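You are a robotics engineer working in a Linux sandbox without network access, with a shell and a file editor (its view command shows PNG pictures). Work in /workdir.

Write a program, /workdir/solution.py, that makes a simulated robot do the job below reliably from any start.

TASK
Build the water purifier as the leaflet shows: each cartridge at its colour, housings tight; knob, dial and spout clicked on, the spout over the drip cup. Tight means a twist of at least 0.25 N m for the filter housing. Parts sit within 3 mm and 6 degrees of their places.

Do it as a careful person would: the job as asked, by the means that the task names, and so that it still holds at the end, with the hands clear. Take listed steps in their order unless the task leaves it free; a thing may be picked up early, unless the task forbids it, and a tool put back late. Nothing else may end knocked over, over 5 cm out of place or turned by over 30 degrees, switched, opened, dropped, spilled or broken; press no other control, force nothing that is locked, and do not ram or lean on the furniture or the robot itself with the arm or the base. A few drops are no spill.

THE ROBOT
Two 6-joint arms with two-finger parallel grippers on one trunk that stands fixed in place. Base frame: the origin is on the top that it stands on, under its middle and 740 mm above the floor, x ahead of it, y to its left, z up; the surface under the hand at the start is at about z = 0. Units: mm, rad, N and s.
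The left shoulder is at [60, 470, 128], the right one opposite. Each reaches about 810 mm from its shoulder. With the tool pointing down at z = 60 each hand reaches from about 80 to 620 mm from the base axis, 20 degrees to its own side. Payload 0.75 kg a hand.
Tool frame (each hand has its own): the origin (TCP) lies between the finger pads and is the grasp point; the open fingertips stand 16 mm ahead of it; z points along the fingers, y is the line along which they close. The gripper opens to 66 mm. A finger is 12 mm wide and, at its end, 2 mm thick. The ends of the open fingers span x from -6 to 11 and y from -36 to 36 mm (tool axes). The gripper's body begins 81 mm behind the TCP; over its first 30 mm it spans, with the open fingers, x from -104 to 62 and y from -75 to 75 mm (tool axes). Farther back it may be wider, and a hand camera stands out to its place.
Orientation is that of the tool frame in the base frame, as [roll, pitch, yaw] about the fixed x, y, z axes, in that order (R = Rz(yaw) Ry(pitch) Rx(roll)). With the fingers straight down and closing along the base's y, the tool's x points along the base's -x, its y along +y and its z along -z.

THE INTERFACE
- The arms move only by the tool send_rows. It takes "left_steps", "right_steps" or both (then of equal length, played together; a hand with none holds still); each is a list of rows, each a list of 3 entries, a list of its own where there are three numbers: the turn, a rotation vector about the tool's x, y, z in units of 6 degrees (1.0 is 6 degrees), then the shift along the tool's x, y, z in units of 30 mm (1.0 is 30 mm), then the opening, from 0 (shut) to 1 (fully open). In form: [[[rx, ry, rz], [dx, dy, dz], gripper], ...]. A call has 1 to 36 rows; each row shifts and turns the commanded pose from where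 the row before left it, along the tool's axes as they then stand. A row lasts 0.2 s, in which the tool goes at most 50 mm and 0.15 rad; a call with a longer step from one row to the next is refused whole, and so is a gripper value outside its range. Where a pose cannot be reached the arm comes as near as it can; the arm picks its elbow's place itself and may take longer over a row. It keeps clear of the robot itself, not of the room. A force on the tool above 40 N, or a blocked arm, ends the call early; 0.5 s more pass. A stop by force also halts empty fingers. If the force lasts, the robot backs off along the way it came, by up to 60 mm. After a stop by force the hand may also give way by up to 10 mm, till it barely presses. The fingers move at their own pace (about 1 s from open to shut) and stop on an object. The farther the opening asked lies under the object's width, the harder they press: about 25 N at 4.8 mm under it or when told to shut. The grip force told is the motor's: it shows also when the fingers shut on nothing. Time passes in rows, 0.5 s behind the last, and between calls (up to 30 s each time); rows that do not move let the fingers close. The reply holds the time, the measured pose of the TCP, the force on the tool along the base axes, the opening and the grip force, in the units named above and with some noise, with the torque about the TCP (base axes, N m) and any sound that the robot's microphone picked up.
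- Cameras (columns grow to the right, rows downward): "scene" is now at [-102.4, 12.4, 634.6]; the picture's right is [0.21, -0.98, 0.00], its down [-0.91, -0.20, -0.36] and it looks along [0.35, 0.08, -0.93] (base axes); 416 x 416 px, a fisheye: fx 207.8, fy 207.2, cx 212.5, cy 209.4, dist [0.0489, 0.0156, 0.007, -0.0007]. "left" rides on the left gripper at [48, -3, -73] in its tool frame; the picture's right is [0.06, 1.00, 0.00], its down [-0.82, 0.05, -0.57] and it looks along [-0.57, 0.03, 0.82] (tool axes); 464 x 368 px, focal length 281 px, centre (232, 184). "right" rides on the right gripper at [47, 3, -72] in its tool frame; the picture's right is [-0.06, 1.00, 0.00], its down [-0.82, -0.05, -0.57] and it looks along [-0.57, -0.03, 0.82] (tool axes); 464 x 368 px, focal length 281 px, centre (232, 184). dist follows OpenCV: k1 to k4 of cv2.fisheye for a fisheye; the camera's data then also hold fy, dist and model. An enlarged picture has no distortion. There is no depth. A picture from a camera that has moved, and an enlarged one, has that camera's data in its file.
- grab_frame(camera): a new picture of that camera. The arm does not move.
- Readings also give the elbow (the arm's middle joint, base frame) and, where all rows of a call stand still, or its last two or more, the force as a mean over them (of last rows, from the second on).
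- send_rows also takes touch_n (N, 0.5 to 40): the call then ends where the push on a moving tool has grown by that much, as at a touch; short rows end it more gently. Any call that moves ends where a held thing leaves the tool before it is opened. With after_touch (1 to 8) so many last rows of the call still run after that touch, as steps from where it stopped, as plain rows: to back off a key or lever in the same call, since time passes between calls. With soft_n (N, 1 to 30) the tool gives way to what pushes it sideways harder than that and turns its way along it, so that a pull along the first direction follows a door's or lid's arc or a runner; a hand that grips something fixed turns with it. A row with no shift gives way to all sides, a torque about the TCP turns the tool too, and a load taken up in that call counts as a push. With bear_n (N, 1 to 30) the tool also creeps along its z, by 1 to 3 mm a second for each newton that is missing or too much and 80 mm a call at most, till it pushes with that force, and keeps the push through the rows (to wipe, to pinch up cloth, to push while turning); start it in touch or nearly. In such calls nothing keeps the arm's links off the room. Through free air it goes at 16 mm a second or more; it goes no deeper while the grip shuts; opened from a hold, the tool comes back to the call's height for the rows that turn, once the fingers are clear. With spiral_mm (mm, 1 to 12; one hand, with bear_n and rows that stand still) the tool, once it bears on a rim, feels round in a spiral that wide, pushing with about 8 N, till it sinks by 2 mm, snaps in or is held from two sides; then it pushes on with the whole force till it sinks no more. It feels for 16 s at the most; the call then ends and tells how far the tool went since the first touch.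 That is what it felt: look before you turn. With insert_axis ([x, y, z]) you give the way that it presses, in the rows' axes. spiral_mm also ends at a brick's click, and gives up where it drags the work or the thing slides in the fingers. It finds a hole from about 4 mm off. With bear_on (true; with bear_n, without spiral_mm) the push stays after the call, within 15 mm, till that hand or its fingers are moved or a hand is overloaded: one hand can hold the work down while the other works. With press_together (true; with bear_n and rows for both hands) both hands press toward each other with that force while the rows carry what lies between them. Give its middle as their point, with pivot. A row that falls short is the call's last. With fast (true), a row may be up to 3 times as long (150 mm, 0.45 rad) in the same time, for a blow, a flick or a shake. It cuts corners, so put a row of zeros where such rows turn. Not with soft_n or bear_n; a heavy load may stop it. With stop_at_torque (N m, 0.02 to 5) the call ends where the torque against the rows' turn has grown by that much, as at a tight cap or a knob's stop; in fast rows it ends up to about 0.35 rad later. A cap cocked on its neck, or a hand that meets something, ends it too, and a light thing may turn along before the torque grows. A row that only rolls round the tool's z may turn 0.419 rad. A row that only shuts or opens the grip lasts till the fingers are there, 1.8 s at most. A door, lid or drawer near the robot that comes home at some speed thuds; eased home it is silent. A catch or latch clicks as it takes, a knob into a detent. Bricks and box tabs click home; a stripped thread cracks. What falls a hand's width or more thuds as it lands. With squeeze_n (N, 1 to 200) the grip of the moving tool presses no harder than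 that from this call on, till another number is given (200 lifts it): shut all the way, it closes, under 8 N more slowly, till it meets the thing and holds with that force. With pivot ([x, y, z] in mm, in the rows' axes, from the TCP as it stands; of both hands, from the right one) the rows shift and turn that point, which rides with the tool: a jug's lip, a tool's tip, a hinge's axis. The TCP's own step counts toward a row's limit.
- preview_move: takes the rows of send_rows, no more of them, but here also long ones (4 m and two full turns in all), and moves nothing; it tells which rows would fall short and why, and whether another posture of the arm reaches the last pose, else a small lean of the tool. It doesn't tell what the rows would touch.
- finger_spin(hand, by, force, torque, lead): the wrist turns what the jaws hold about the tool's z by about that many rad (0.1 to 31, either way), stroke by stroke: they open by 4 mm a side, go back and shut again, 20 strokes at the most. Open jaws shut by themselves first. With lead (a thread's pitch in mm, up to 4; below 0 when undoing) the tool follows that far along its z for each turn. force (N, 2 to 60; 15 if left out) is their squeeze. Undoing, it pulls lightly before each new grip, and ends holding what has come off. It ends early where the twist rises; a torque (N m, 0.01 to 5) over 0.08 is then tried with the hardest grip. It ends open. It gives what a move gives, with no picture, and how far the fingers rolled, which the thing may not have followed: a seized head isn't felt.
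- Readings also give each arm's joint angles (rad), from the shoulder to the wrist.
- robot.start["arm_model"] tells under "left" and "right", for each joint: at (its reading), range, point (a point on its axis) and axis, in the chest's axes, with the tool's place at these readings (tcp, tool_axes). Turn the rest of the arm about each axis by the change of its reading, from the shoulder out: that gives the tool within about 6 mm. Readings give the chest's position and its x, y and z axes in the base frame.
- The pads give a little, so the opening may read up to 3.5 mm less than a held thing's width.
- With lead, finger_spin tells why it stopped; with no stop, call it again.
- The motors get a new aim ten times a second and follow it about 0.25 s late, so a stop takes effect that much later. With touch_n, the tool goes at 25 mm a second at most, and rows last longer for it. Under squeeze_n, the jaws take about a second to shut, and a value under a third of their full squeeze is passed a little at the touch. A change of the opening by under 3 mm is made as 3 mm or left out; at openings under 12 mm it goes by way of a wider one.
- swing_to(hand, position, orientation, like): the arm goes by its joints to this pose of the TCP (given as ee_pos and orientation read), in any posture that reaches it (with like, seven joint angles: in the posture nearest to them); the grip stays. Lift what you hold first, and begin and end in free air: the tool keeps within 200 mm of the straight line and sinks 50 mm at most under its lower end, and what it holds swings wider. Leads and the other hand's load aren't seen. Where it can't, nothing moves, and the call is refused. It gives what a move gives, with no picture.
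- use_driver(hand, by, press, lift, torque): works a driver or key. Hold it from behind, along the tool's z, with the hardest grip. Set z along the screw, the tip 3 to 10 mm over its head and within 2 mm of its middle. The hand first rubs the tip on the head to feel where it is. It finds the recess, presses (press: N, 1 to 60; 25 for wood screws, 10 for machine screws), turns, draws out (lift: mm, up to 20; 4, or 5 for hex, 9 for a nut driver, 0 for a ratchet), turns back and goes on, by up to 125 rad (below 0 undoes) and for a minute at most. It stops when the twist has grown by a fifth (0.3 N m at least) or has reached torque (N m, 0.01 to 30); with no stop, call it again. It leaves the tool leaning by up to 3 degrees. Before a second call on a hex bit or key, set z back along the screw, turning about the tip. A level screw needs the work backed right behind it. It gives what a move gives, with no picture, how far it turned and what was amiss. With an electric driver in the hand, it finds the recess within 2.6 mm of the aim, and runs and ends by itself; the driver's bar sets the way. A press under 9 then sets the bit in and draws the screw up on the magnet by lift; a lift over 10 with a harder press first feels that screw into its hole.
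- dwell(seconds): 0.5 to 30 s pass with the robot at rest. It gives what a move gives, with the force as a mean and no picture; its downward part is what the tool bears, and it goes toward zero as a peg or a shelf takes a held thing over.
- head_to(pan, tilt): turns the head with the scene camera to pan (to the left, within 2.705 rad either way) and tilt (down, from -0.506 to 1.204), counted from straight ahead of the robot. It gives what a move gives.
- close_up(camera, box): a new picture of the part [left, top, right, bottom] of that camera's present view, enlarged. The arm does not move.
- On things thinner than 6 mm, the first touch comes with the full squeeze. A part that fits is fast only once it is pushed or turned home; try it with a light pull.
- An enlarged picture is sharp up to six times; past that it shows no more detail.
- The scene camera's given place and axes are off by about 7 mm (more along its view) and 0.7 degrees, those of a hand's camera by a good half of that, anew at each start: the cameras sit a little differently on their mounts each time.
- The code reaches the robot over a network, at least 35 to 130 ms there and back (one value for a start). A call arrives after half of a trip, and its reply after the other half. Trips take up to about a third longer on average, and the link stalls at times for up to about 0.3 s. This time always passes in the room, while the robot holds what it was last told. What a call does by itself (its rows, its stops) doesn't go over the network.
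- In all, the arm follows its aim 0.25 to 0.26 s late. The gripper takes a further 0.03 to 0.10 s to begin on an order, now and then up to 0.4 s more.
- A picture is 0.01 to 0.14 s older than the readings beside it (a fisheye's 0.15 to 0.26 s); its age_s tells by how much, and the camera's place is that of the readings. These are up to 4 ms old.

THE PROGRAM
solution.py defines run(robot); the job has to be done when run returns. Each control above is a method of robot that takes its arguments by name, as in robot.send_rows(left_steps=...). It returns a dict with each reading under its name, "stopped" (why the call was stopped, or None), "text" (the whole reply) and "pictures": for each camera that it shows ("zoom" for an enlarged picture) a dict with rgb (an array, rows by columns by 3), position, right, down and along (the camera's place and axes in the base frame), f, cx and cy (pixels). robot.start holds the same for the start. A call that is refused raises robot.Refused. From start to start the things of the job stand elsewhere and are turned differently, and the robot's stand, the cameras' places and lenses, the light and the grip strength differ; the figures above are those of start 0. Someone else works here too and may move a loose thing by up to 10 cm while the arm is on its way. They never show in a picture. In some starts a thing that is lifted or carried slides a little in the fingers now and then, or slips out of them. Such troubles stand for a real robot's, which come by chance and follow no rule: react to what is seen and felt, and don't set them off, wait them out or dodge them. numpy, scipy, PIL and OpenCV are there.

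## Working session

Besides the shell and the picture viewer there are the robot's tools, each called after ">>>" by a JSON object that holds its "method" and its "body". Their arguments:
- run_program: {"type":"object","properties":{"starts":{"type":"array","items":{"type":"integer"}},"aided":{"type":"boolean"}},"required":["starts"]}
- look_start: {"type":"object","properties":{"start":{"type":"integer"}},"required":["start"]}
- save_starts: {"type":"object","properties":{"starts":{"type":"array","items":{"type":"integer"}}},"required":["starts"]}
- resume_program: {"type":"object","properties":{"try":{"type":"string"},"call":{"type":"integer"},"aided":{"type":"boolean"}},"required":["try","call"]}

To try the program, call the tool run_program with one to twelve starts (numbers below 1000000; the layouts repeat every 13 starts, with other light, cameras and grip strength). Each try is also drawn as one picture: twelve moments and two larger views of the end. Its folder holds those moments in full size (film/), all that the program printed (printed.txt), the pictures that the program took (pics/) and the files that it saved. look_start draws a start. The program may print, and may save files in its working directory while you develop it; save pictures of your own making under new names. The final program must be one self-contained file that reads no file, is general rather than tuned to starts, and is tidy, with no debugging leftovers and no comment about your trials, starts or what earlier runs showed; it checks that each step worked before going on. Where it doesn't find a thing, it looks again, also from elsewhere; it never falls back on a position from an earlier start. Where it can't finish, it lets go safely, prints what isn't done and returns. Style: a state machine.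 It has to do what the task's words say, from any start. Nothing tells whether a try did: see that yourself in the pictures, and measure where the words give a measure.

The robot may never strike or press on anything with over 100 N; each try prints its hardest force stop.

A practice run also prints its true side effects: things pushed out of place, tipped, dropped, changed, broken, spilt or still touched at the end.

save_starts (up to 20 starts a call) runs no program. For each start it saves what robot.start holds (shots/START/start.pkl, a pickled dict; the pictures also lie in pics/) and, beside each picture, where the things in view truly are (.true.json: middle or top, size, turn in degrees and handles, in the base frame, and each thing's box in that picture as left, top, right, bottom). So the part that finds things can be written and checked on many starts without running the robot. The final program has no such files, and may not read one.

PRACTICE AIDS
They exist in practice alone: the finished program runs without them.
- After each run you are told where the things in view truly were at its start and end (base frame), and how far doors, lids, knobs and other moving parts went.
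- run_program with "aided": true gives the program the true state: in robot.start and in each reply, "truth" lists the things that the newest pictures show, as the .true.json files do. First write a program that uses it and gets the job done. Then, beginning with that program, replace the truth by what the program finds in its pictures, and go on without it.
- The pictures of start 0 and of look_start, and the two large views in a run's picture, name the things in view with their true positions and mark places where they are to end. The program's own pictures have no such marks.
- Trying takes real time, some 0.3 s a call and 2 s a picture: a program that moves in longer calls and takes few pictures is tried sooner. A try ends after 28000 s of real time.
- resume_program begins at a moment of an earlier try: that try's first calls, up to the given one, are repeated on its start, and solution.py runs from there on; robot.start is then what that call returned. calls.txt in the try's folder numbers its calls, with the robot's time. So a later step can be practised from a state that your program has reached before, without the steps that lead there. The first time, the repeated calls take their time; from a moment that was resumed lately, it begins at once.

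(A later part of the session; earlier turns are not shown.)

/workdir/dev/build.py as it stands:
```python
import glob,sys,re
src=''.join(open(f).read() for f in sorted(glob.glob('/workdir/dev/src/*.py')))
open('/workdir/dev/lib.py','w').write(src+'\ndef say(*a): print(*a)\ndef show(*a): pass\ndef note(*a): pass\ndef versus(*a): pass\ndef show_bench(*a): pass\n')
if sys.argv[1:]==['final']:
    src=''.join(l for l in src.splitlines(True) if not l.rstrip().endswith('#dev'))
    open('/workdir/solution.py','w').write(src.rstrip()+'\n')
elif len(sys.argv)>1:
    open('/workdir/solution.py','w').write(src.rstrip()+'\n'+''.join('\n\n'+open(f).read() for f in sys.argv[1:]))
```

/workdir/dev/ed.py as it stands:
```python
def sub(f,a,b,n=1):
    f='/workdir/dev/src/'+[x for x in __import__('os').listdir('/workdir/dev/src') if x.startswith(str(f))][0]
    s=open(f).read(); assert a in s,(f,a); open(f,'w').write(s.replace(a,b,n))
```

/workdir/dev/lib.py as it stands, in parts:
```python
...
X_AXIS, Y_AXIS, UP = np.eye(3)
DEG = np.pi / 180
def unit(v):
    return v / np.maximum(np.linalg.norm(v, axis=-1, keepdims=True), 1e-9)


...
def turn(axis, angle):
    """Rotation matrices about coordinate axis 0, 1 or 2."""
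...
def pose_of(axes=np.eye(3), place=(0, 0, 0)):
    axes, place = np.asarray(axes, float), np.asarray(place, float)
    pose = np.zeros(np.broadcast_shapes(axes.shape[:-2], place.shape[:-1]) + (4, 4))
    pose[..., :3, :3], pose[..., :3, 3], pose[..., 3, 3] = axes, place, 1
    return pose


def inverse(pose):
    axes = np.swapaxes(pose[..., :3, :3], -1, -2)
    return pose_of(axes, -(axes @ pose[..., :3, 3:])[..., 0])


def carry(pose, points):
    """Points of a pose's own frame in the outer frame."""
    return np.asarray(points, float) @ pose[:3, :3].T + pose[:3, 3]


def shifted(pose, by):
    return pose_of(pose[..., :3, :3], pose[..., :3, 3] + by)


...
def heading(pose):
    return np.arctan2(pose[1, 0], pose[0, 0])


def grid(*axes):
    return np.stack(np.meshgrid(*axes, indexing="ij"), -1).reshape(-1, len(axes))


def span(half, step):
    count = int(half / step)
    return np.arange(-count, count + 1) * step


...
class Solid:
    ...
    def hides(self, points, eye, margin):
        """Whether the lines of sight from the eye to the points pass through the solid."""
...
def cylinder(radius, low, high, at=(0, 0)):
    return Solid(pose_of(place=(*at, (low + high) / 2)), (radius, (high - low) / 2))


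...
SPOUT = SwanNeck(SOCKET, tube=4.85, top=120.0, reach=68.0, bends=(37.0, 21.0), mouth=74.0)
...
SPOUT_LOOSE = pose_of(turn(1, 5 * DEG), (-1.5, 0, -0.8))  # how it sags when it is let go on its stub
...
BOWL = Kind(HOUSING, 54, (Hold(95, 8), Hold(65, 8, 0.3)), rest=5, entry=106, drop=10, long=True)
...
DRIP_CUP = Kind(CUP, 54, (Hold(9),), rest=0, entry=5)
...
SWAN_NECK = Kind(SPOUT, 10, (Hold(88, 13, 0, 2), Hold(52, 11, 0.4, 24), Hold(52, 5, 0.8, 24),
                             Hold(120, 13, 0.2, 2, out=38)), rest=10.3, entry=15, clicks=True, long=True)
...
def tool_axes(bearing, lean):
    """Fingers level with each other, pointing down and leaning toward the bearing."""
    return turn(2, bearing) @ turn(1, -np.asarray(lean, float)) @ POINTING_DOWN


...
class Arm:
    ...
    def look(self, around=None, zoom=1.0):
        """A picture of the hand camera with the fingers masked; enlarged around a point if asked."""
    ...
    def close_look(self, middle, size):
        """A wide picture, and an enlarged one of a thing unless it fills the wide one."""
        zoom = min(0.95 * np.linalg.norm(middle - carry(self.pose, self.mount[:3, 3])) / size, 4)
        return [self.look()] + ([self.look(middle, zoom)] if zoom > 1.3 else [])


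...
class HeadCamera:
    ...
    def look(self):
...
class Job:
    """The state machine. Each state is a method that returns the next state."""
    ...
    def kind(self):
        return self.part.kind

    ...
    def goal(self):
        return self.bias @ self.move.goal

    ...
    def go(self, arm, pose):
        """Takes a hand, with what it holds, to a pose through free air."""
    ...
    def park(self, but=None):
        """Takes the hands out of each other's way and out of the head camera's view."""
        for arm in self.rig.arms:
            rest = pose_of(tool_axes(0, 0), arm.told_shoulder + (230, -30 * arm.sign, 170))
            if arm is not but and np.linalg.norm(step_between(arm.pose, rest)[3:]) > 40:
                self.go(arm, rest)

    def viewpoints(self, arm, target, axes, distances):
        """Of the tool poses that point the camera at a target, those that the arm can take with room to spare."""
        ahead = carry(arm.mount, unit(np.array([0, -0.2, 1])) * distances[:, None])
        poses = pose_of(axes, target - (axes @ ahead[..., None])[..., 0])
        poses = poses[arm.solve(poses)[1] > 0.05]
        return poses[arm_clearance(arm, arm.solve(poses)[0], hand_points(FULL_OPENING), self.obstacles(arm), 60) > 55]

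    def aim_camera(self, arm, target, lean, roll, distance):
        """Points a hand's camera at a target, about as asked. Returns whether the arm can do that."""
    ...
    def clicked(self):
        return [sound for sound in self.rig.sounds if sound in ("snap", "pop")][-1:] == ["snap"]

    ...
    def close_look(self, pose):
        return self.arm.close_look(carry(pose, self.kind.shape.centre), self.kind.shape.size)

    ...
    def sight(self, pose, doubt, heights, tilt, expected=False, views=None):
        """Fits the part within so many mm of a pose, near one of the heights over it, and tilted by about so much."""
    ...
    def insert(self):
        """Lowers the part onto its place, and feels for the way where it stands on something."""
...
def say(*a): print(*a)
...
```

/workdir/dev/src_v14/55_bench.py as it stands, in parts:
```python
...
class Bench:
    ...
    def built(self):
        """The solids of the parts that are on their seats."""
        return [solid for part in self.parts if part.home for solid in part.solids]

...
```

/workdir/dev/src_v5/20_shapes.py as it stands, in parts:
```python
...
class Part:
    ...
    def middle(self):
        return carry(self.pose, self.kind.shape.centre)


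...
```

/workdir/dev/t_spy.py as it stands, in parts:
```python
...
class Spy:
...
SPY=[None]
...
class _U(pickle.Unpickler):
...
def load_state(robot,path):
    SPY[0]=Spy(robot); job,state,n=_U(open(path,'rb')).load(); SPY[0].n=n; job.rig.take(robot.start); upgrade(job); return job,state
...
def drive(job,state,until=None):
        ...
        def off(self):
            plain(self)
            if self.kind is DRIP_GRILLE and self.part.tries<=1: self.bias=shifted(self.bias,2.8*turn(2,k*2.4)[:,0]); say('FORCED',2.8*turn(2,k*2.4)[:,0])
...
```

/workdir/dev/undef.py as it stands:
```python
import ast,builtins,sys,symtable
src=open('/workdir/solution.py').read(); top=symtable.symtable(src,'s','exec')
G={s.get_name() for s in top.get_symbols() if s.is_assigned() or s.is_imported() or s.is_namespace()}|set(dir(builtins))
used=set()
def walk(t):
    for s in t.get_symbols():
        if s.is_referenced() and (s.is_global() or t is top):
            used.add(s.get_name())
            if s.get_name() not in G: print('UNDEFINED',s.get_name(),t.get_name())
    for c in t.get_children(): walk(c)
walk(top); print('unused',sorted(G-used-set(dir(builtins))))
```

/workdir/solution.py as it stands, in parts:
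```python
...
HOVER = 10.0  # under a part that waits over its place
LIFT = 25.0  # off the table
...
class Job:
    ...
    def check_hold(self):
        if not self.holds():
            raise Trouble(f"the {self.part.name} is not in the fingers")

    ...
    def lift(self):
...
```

View /tmp/hd5.png

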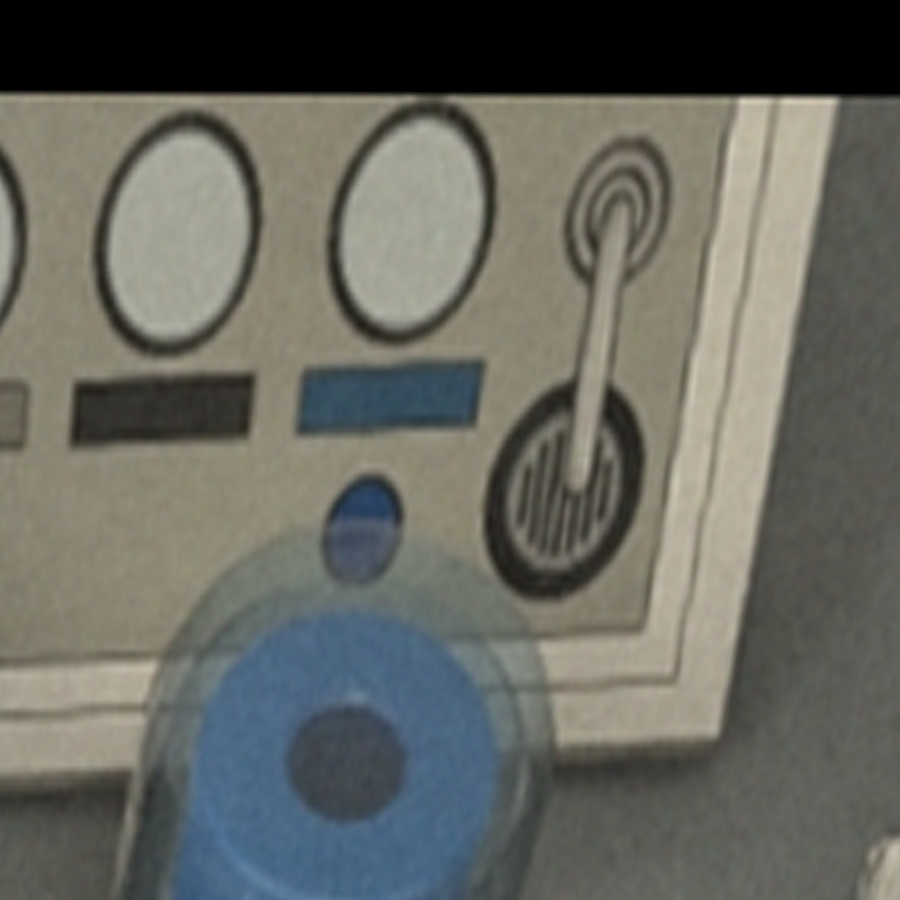

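```bash
cd /workdir/dev; cat ed.py; cat > e.py <<'EOF'
from ed import sub
sub(20,"pose_of(turn(2, -92 * DEG), at + UP * kind.rest)","pose_of(turn(2, -90 * DEG), at + UP * kind.rest)")
sub(80,'''            upon = pose_of(turn(2, heading(upon)), seat[:3, 3] + 3 * UP) @ SPOUT_LOOSE
''','''            upon = pose_of(turn(2, heading(upon)), seat[:3, 3])
            upon = upon if self.clicked() else shifted(upon, 3 * UP) @ SPOUT_LOOSE
''')
sub(80,'''    def sight_fallen(self):
''','''    def sight_clicked_spout(self):
        """Fits the spout from where a hand has all of it in view, in the plane of its arch: that shows its heading."""
        target, marks = carry(self.goal, (SPOUT.reach / 2, 0, SPOUT.height)), carry(self.goal, SPOUT.middle[::3])
        bearings, leans, distances = grid(np.arange(0, 360, 12) * DEG, span(0.5, 0.25), (210, 280, 380)).T
        blockers = self.bench.built()

        def merit(look):
            camera = look[1] @ look[0].mount
            seen, way = carry(inverse(camera), marks), camera[:3, 3] - target
            hidden = np.any([solid.hides(marks, camera[:3, 3], 2.0) for solid in blockers], 0)
            shown = ~hidden & (np.abs(seen[:, 1] / seen[:, 2] + 0.32) < 0.3)  # in the picture, over the fingertips
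            _, aside, above = unit(way) @ self.goal[:3, :3]
            return shown.mean() - 1.5 * abs(aside) + 0.4 * above - np.linalg.norm(way) / 1500

        self.park()
        looks = [(arm, pose) for arm in self.rig.arms
                 for pose in self.viewpoints(arm, target, tool_axes(bearings, leans), distances)]
        arm, pose = max(looks, key=merit, default=(self.arm, self.arm.pose))
        say('outlook', arm.side, len(looks), merit((arm, pose)), (pose @ arm.mount)[:3, 3] - target)  #dev
        self.go(arm, pose)
        views = arm.close_look(carry(self.goal, SPOUT.centre), SPOUT.size)
        self.park()
        return self.sight(self.goal, 3, [0], 0.006, expected=True, views=views)

    def sight_fallen(self):
''')
sub(80,'''            elif self.kind is SWAN_NECK and self.clicked():  # from above, which shows whether it is over the cup
                self.aim_camera(self.arm, carry(self.goal, SPOUT.centre), 0.0, 0.0, 240)
                fit = self.sight(self.goal, 3, [0], 0.006, expected=True)
''','''            elif self.kind is SWAN_NECK and self.clicked():
                fit = self.sight_clicked_spout()
''')
sub(80,"self.kind is SWAN_NECK and fit.outline > 0.6 and abs(miss[2]) > 8 * DEG","self.kind is SWAN_NECK and fit.outline > 0.5 and abs(miss[2]) > ASKEW")
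EOF
python3 e.py; grep -nE "^(MOST_TRIES|TWIST|HOVER|CLICK_PUSHES|LIFT)" -A1 src/*.py; grep -n "^def span" -A4 src/*.py; grep -n "def entry" -A12 src/55_bench.py
```

```text
def sub(f,a,b,n=1):
    f='/workdir/dev/src/'+[x for x in __import__('os').listdir('/workdir/dev/src') if x.startswith(str(f))][0]
    s=open(f).read(); assert a in s,(f,a); open(f,'w').write(s.replace(a,b,n))
src/50_planning.py:4:HOVER = 10.0  # under a part that waits over its place
src/50_planning.py:5:LIFT = 25.0  # off the table
src/50_planning.py-6-HOOK_TILTS = 13 * DEG, 7 * DEG  # of a ring, as it is dipped over its head and as it is let go
--
src/80_job.py:5:TWIST = 0.55  # N m at the wrist, which leaves the housing's share well over what is asked
src/80_job.py-6-# The pushes for a click: downward, and away from the shoulder to free what friction holds.
src/80_job.py:7:CLICK_PUSHES = (8, 0), (16, 0), (22, 0), (26, 0), (29, 0), (31, 4), (31, -4), (34, 3), (34, -3), (35, 0)
src/80_job.py-8-PROBES = [far * turn(2, angle * DEG)[:, 0] for far, first in ((1, 0), (1.8, 30))
src/10_geometry.py:100:def span(half, step):
src/10_geometry.py-101-    count = int(half / step)
src/10_geometry.py-102-    return np.arange(-count, count + 1) * step
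src/10_geometry.py-103-
src/10_geometry.py-104-
90:    def entry(self, part, pose):
91-        """How far a part at this pose has to rise to come off what it sits on."""
92-        foot = pose[:3, 3] + UP * min(pose[2, 2], 0) * part.kind.shape.height
93-        seats = [(self.base @ other.seat)[:3, 3] - foot for other in self.parts if other.kind is part.kind]
94-        heights = [seat[2] + part.kind.entry for seat in seats if np.linalg.norm(seat[:2]) < 12]
95-        if part.kind is SWAN_NECK and pose[2, 2] > 0.9:
96-            heights.append(PEG_TOP - pose[2, 3])
97-        return max(heights + [0.0])
98-
99-    def supply(self, part):
100-        """The loose parts whose places are known and that would do for this one; those on the base go first."""
101-        loose = [other for other in self.twins(part) if other.pose is not None]
102-        return [other for other in loose if self.floor(other.pose[None, :2, 3], 25) == DECK] or loose
```

```bash
cd /workdir/dev; cat > e.py <<'EOF'
from ed import sub
sub(80,"# The pushes for a click:","ASKEW = 4.5 * DEG  # a spout that points farther off is set right\n# The pushes for a click:")
EOF
python3 e.py; python3 undef.py; cat > t_sp.py <<'EOF'
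import glob
plain_run=run
def run(robot):
    k=int(os.getcwd().split('start')[-1])
    if robot.start['t']>0:
        job,state=load_state(robot,sorted(glob.glob('/workdir/runs/060_start%d/s*_inspect.pkl'%k))[-1])
        job.part.seat=pose_of(turn(2,-83*DEG),job.part.seat[:3,3]); job.move.goal=job.bench.base@job.part.seat
        return drive(job,'inspect')
    if not 7000<=k<8000: return plain_run(robot)
    SPY[0]=Spy(robot); job=Job(SPY[0])
    drive(job,'orient',lambda job,name:name=='choose')
    for p in job.bench.parts[:13]:
        p.done=True
        if p.kind in(BOWL,DRIP_CUP): job.bench.fixtures.insert(0,cylinder(27,0,144 if p.kind is BOWL else 51,(job.bench.base@p.seat)[:2,3]))
    spout=job.bench.parts[-1]; true_seat=spout.seat; spout.seat=true_seat@pose_of(turn(2,(8 if k%2 else -8)*DEG))
    plain=Job.inspect
    def inspect(self):
        if self.part is spout and self.clicked() and spout.seat is not true_seat:
            spout.seat=true_seat; self.move.goal=self.bench.base@true_seat
        return plain(self)
    Job.inspect=inspect
    drive(job,'choose')
EOF
python3 build.py t_spy.py t_sp.py
```

```text
unused ['run']
```

>>> {"method": "resume_program", "body": {"try": "060_start96", "call": 911, "aided": true}}

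```text
start 96: the program ran to its end; ended at 1716 s after 140 calls; force stops 0; side effects: none; picture: runs/063_start96/film.png
truly, at the start (base frame, mm): purifier base middle [401.0, -55.0, 28.0], turned -103.0 degrees; sealing ring middle [362.0, 173.0, 17.0], turned -90.0 degrees; sediment cartridge middle [377.0, -386.0, 48.0], turned -158.0 degrees; sealing ring middle [362.0, 263.0, 17.0], turned -90.0 degrees; carbon cartridge middle [348.0, -519.0, 48.0], turned -57.0 degrees; sealing ring middle [361.0, 353.0, 17.0], turned -90.0 degrees; membrane cartridge middle [426.0, -316.0, 48.0], turned -80.0 degrees; spout collar middle [189.0, 72.0, 5.0], turned 56.0 degrees; drip cup middle [198.0, -135.0, 11.0], turned -42.0 degrees; drip grille middle [600.0, 370.0, 5.0], turned -138.0 degrees; filter housing middle [535.0, -316.0, 29.0], turned -65.0 degrees; filter housing middle [501.0, -413.0, 29.0], turned 177.0 degrees; filter housing middle [486.0, -531.0, 29.0], turned -98.0 degrees; swan-neck spout middle [326.0, -274.0, 73.0], turned -90.0 degrees; flow knob middle [205.0, -48.0, 10.0], turned 6.0 degrees; month dial middle [237.0, -251.0, 7.0], turned 8.0 degrees
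truly, at the end (base frame, mm): purifier base middle [398.0, -54.0, 28.0], turned -102.0 degrees; sealing ring middle [420.0, -113.0, 29.0], turned -31.0 degrees; sediment cartridge middle [456.0, 50.0, 90.0], turned -102.0 degrees; sealing ring middle [438.0, -31.0, 29.0], turned 164.0 degrees; carbon cartridge middle [438.0, -31.0, 90.0], turned -1.0 degrees; sealing ring middle [456.0, 50.0, 29.0], turned -131.0 degrees; membrane cartridge middle [420.0, -114.0, 90.0], turned -56.0 degrees; spout collar middle [405.0, -186.0, 31.0], turned 14.0 degrees; drip cup middle [336.0, -168.0, 37.0], turned -148.0 degrees; drip grille middle [336.0, -168.0, 47.0], turned -159.0 degrees; filter housing middle [420.0, -113.0, 87.0], turned 123.0 degrees; filter housing middle [456.0, 51.0, 87.0], turned 144.0 degrees; filter housing middle [438.0, -31.0, 87.0], turned 33.0 degrees; swan-neck spout middle [374.0, -181.0, 99.0], turned -99.0 degrees; flow knob middle [345.0, -93.0, 39.0], turned -141.0 degrees; month dial middle [380.0, 67.0, 36.0], turned 117.0 degrees
setback: the spout does not sit right
setback: the spout does not sit right
setback: the spout does not sit right
setback: the spout does not sit right
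the purifier is built
```

```bash
cd /workdir; d=runs/$(ls runs | tail -1); echo $d; grep -v seek $d/log.txt | cut -c1-200 | head -90
```

```text
runs/063_start96
-- 911 inspect 1481 real 0
outlook right 209 1.2543072729565143 [-18.21   2.44 209.19]
sight spout found 0.61/0.61 w0.54 vis 0.93 [ 0.1   0.   -9.83  0.46 -1.74 -0.22] truth [-0.6  0.3 -0.4  0.1  0. ]
TROUBLE inspect the spout does not sit right
TRUTH spout [126.   5.] z[36.0, 161.0] tilt 0 yaw -2 base [399.0, -54.0, 28.0] -103.0
-- 916 retreat 1497 real 8
-- 918 choose 1499 real 9
-- 918 survey 1499 real 9
head base 0.85 0.29 [ 0.03 -0.03  0.04 -0.13 -0.21  0.33]
-- 926 plan 1499 real 14
PLAN spout right merit 2.00 seat leans 0 0 from [ 401.   -185.34   36.08] truth [-0.6  0.3 -0.4  0.1  0. ]
-- 926 approach 1499 real 15
-- 928 locate 1506 real 17
support True 0.97 0.01 [-0.22 -0.89  0.04]
sight spout found 0.74/0.78 w0.27 vis 0.71 [-0.37  0.13  0.    1.31 -1.25 -0.  ] truth [ 1.1 -0.  -0.2  0.4  0. ]
-- 930 grasp 1506 real 19
grasp err 0.9 opening 9.5 force 32.7 shift [0.7  1.37 0.07]
-- 933 lift 1512 real 22
swivel -10 0 room 0.63 gap 25.9 step 0.04
-- 934 swivel 1514 real 24
swivel -10 0 room 0.63 gap 25.9 step 0.04
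base found 0.96 vis 0.11 [-0.09  0.09  0.15 -1.72 -0.75  0.74] sd [0.48 0.74 0.45]
grip 0.44/0.46 vis 0.62 [-1.39  1.15  0.72  0.32  0.4  -1.2 ] opening 9.5 truth [ 0.5 -2.3  1.9  2.   0. ] before [ 0.9 -3.4  0.   0.2  0. ]
swivel -1 0 room 0.60 gap 22.9 step 0.01
-- 941 click 1528 real 50
-- 941 release 1528 real 50
-- 943 inspect 1531 real 52
outlook right 210 1.2543072729565143 [-18.21   2.44 209.19]
sight spout found 0.63/0.63 w0.52 vis 0.93 [  0.02  -0.03 -10.09  -2.03  -1.86  -0.3 ] truth [-0.3 -0.1 -0.5  0.   0. ]
TROUBLE inspect the spout does not sit right
TRUTH spout [126.   5.] z[36.0, 161.0] tilt 0 yaw -2 base [399.0, -54.0, 28.0] -103.0
-- 948 retreat 1547 real 60
-- 950 choose 1549 real 61
-- 950 survey 1549 real 61
head base 0.85 0.29 [ 0.03 -0.03  0.12 -0.01 -0.15  0.25]
-- 958 plan 1549 real 66
PLAN spout right merit 1.93 seat leans 0 0 from [ 401.23 -185.95   36.  ] truth [-0.3 -0.1 -0.5  0.   0. ]
-- 958 approach 1549 real 66
-- 960 locate 1558 real 69
support True 0.94 0.04 [-0.73 -0.33  0.24]
sight spout found 0.72/0.73 w0.67 vis 0.91 [ 0.49 -0.03 -0.01  0.38  0.51 -0.05] truth [-0.2  0.6  0.1  0.5  0. ]
-- 962 grasp 1558 real 71
grasp err 0.8 opening 9.5 force 33.7 shift [-0.14  1.51  0.41]
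-- 965 lift 1565 real 74
swivel -10 0 room 0.61 gap 25.3 step 0.04
-- 966 swivel 1567 real 77
swivel -10 0 room 0.61 gap 25.3 step 0.04
base found 0.98 vis 0.17 [-0.09  0.06  0.13 -0.01 -0.71  0.61] sd [0.57 0.76 0.44]
grip 0.47/0.49 vis 0.56 [ 0.19 -0.91  1.21  1.03  1.21 -0.22] opening 9.5 truth [-0.4 -4.1  1.2  0.8  0. ] before [-1.2 -3.5  0.5  0.2  0. ]
swivel -1 0 room 0.61 gap 25.9 step 0.01
-- 973 click 1580 real 102
-- 973 release 1580 real 102
-- 975 inspect 1584 real 104
outlook right 209 1.2543072729565143 [-18.21   2.44 209.19]
sight spout found 0.61/0.60 w0.59 vis 0.93 [-0.25 -0.   -9.71 -0.6  -2.04 -0.33] truth [-0.8 -0.4 -0.6  0.3  0. ]
TROUBLE inspect the spout does not sit right
TRUTH spout [126.   5.] z[36.0, 161.0] tilt 0 yaw -2 base [399.0, -54.0, 28.0] -103.0
-- 980 retreat 1602 real 113
-- 982 choose 1604 real 114
-- 982 survey 1604 real 114
head base 0.87 0.29 [ 0.01 -0.03  0.06 -0.07 -0.17  0.28]
-- 990 plan 1604 real 119
PLAN spout right merit 1.56 seat leans 31 31 from [ 400.81 -186.32   35.97] truth [-0.8 -0.4 -0.6  0.3  0. ]
-- 990 approach 1604 real 119
-- 992 locate 1611 real 122
support True 0.41 0.03 [ 7.2  -7.68  0.02]
sight spout found 0.73/0.76 w0.26 vis 0.69 [-0.16  0.26 -0.36  0.2   0.41  0.17] truth [0.2 1.6 0.1 0.3 0. ]
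-- 994 grasp 1611 real 123
grasp err 0.8 opening 9.5 force 32.9 shift [-0.12 -0.04  0.1 ]
-- 998 lift 1618 real 127
swivel -10 0 room 0.40 gap 25.8 step 0.04
-- 999 swivel 1620 real 129
swivel -10 0 room 0.40 gap 25.8 step 0.04
   ! 1000 None ['heard: pop']
base found 0.98 vis 0.17 [-0.08  0.05  0.14  0.19 -0.9   0.45] sd [0.57 0.79 0.45]
grip 0.44/0.46 vis 0.51 [-1.34  1.35  0.39  0.11  1.11 -1.51] opening 9.5 truth [-2.  -1.8  2.4  1.9  0. ] before [-0.9 -3.1  0.3  0.3  0. ]
swivel 0 0 room 0.40 gap 24.6 step 0.00
-- 1006 click 1634 real 155
   bearing [ 0.  0. -8.] [0.0, -0.4, 10.9] [ 399.82 -182.14  128.78] ['snap', 'pop']
   ! 1008 None ['heard: snap']
   bearing [  0.   0. -16.] [3.8, -0.1, 15.2] [ 400.99 -183.36  127.59] ['snap', 'pop', 'snap']
-- 1009 release 1638 real 163
-- 1011 inspect 1641 real 164
outlook right 209 1.2543072729565143 [-18.21   2.44 209.19]
sight spout found 0.57/0.57 w0.51 vis 0.93 [-0.22 -0.01 -8.6  -0.23 -2.12 -0.37] truth [ 0.4 -0.8 -0.6  0.2  0. ]
TROUBLE inspect the spout does not sit right
TRUTH spout [126.   4.] z[36.0, 161.0] tilt 0 yaw -1 base [399.0, -54.0, 28.0] -103.0
-- 1016 retreat 1657 real 172
-- 1018 choose 1659 real 173
-- 1018 survey 1659 real 173
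```

```bash
cd /workdir/dev; cat > e.py <<'EOF'
from ed import sub
sub(80,"ASKEW = 4.5 * DEG  # a spout that points farther off is set right","ASKEW = 5.5 * DEG  # a spout that points farther off is put on anew")
sub(80,'''    def lift(self):
        entry, held = self.bench.entry(self.part, self.part.pose), self.arm.pose @ self.grip
        if entry and self.kind is SWAN_NECK:
''','''    def lift(self):
        """Lifts the part. A spout that is loose on its stub is swivelled instead; a clicked one has to come off."""
        entry, held = self.bench.entry(self.part, self.part.pose), self.arm.pose @ self.grip
        fast = entry and self.kind is SWAN_NECK and self.clicked()
        if entry and self.kind is SWAN_NECK and not fast:
''')
sub(80,'''UP * max(entry + HOVER, LIFT)), 40)
        self.check_hold()
        if not self.kind.long:
''','''UP * max(entry + HOVER, LIFT)), 40)
        self.check_hold()
        if fast and self.clicked():
            self.move.goal, self.move.final = self.bench.base @ self.part.seat, True
            return self.release
        if not self.kind.long:
''')
EOF
python3 e.py; python3 undef.py; python3 build.py t_spy.py t_sp.py; grep -n "    def glide" -A12 ../solution.py; grep -n "^class Move" -A14 ../solution.py
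```

```text
unused ['io', 'sys']
1052:    def glide(self, target, speed=80, **options):
1053-        """Moves straight. The joints' friction can pass for a touch, so only a second touch counts."""
1054-        for _ in range(1 + ("touch_n" in options)):
1055-            stopped = self.follow(self.line(target, speed), **options)
1056-            if not stopped:
1057-                return
1058-        raise Trouble(f"the {self.side} arm was stopped: {stopped}")
1059-
1060-    def settle(self, target, within, point=PINCH, upright=1.0, tries=8):
1061-        """Works against the joints' friction till a point of the tool is where the target has it.
1062-        upright tells how much a miss in height counts."""
1063-        for attempt in range(tries + 1):
1064-            q = self.joints
1360:class Move:
1361-    """One carrying of a part: the hand, the tool's poses at both ends, and where the part goes."""
1362-    arm: Arm
1363-    take: np.ndarray
1364-    put: np.ndarray
1365-    merit: float
1366-    goal: np.ndarray = None
1367-    final: bool = False
1368-    tamps: int = 0
1369-
1370-
1371-@dataclass
1372-class Stroke:
1373-    """The tool's poses round a housing, the angle along them at which the hand comes and goes, and from where."""
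1374-    tools: np.ndarray
```

>>> {"method": "resume_program", "body": {"try": "060_start96", "call": 911, "aided": true}}

```text
start 96: the program ran to its end; ended at 1573 s after 56 calls; force stops 0; side effects: none; picture: runs/064_start96/film.png
truly, at the start (base frame, mm): purifier base middle [401.0, -55.0, 28.0], turned -103.0 degrees; sealing ring middle [362.0, 173.0, 17.0], turned -90.0 degrees; sediment cartridge middle [377.0, -386.0, 48.0], turned -158.0 degrees; sealing ring middle [362.0, 263.0, 17.0], turned -90.0 degrees; carbon cartridge middle [348.0, -519.0, 48.0], turned -57.0 degrees; sealing ring middle [361.0, 353.0, 17.0], turned -90.0 degrees; membrane cartridge middle [426.0, -316.0, 48.0], turned -80.0 degrees; spout collar middle [189.0, 72.0, 5.0], turned 56.0 degrees; drip cup middle [198.0, -135.0, 11.0], turned -42.0 degrees; drip grille middle [600.0, 370.0, 5.0], turned -138.0 degrees; filter housing middle [535.0, -316.0, 29.0], turned -65.0 degrees; filter housing middle [501.0, -413.0, 29.0], turned 177.0 degrees; filter housing middle [486.0, -531.0, 29.0], turned -98.0 degrees; swan-neck spout middle [326.0, -274.0, 73.0], turned -90.0 degrees; flow knob middle [205.0, -48.0, 10.0], turned 6.0 degrees; month dial middle [237.0, -251.0, 7.0], turned 8.0 degrees
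truly, at the end (base frame, mm): purifier base middle [398.0, -54.0, 28.0], turned -103.0 degrees; sealing ring middle [420.0, -113.0, 29.0], turned -32.0 degrees; sediment cartridge middle [457.0, 50.0, 90.0], turned -103.0 degrees; sealing ring middle [439.0, -32.0, 29.0], turned 164.0 degrees; carbon cartridge middle [438.0, -32.0, 90.0], turned -2.0 degrees; sealing ring middle [457.0, 50.0, 29.0], turned -132.0 degrees; membrane cartridge middle [419.0, -114.0, 90.0], turned -57.0 degrees; spout collar middle [403.0, -186.0, 31.0], turned 14.0 degrees; drip cup middle [335.0, -167.0, 37.0], turned -148.0 degrees; drip grille middle [334.0, -167.0, 47.0], turned -160.0 degrees; filter housing middle [419.0, -114.0, 87.0], turned 123.0 degrees; filter housing middle [457.0, 50.0, 87.0], turned 143.0 degrees; filter housing middle [438.0, -32.0, 87.0], turned 32.0 degrees; swan-neck spout middle [372.0, -183.0, 99.0], turned -95.0 degrees; flow knob middle [344.0, -92.0, 39.0], turned -142.0 degrees; month dial middle [381.0, 68.0, 36.0], turned 116.0 degrees
setback: the spout does not sit right
the purifier is built
```

```bash
cd /workdir; d=runs/$(ls runs | tail -1); echo $d; grep -v seek $d/log.txt | cut -c1-200 | head -90
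```

```text
runs/064_start96
-- 911 inspect 1481 real 0
outlook right 209 1.2543072729565143 [-18.21   2.44 209.19]
sight spout found 0.63/0.62 w0.58 vis 0.94 [ 0.07  0.01 -9.77  0.24 -1.71 -0.24] truth [-0.8  0.3 -0.4  0.1  0. ]
TROUBLE inspect the spout does not sit right
TRUTH spout [126.   5.] z[36.0, 161.0] tilt 0 yaw -2 base [399.0, -54.0, 28.0] -103.0
-- 916 retreat 1497 real 8
-- 918 choose 1499 real 9
-- 918 survey 1499 real 9
head base 0.85 0.29 [ 0.03 -0.03  0.04 -0.13 -0.21  0.33]
-- 926 plan 1499 real 14
PLAN spout right merit 2.00 seat leans 0 0 from [ 400.78 -185.3    36.06] truth [-0.8  0.3 -0.4  0.1  0. ]
-- 926 approach 1499 real 14
-- 928 locate 1506 real 16
support True 1.00 0.01 [ 0.14 -0.99  0.08]
sight spout found 0.70/0.74 w0.18 vis 0.71 [-0.31  0.12  0.05  1.38 -1.26  0.03] truth [ 1.2 -0.1 -0.2  0.3  0. ]
-- 930 grasp 1506 real 18
grasp err 1.0 opening 9.5 force 32.9 shift [-0.08  1.36  0.41]
-- 933 lift 1512 real 21
   ! 934 None ['heard: pop']
-- 934 bring 1514 real 24
-- 935 align 1516 real 25
base found 1.00 vis 0.07 [ 0.02 -0.01 -0.08 -1.2  -0.05  0.16] sd [0.29 0.38 0.62]
base found 0.68 vis 0.09 [ 0.03  0.01  0.02 -0.81  0.89  0.5 ] sd [0.34 0.74 0.47]
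grip 0.60/0.63 vis 0.64 [ 0.02  0.92  1.2  -0.6   0.08  0.26] opening 9.5 truth [-0.3  0.8 -0.2  1.1  0. ] before [-0.8  0.1 -0.4  0.2  0. ]
-- 941 line_up 1525 real 33
centred 0.5 [-0.23  0.41 22.82]
pair [0.95 0.95] [[-128.0, 369.0, 85.0], [-193.0, 133.0, 203.0]] 0.6791400707079692
socket stub 0.71/0.69 vis 0.88 [ 0.15 -0.27  0.36] [-0.12  0.    0.  ] spout 0.68/0.73 vis 0.59 [-1.17 -0.18  1.72] [-0.36  0.39 -0.37]
socket stub 0.60/0.70 vis 0.84 [-1.03  0.53  0.36] [-0.13 -0.    0.  ] spout 0.51/0.54 vis 0.54 [ 0.33 -0.39  0.45] [-0.29  0.1   0.17]
line-up [ 0.64 -0.88 -0.1   0.26 -0.82 -0.2 ] miss [-1.74 -0.16 23.04]
-- 951 insert 1547 real 49
centred 0.2 [ 0.09  0.23 19.  ]
down to 8 [-0.09 -0.06  7.68] [-3.0, -3.0, -3.2]
down to 4 [-0.36 -0.17  2.7 ] [-4.4, -3.2, -4.8]
-- 957 click 1555 real 57
   bearing [ 0.  0. -8.] [1.9, 0.3, 10.5] [ 403.24 -183.34  127.59] []
   ! 959 None ['heard: snap']
   bearing [  0.   0. -16.] [3.8, 2.9, 20.6] [ 404.33 -184.32  126.2 ] ['snap']
-- 960 release 1559 real 64
-- 962 inspect 1562 real 66
outlook right 212 1.255030478965836 [ 18.21  -2.44 209.19]
sight spout found 0.76/0.76 w0.72 vis 0.65 [ 0.23 -0.12  0.5   0.53 -0.87 -0.12] truth [-0.1 -0.8 -0.2  0.3  0. ]
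TRUTH spout [132.   4.] z[36.0, 161.0] tilt 0 yaw 8 base [398.0, -54.0, 28.0] -103.0
-- 967 choose 1573 real 71
-- 967 finish 1573 real 71
```

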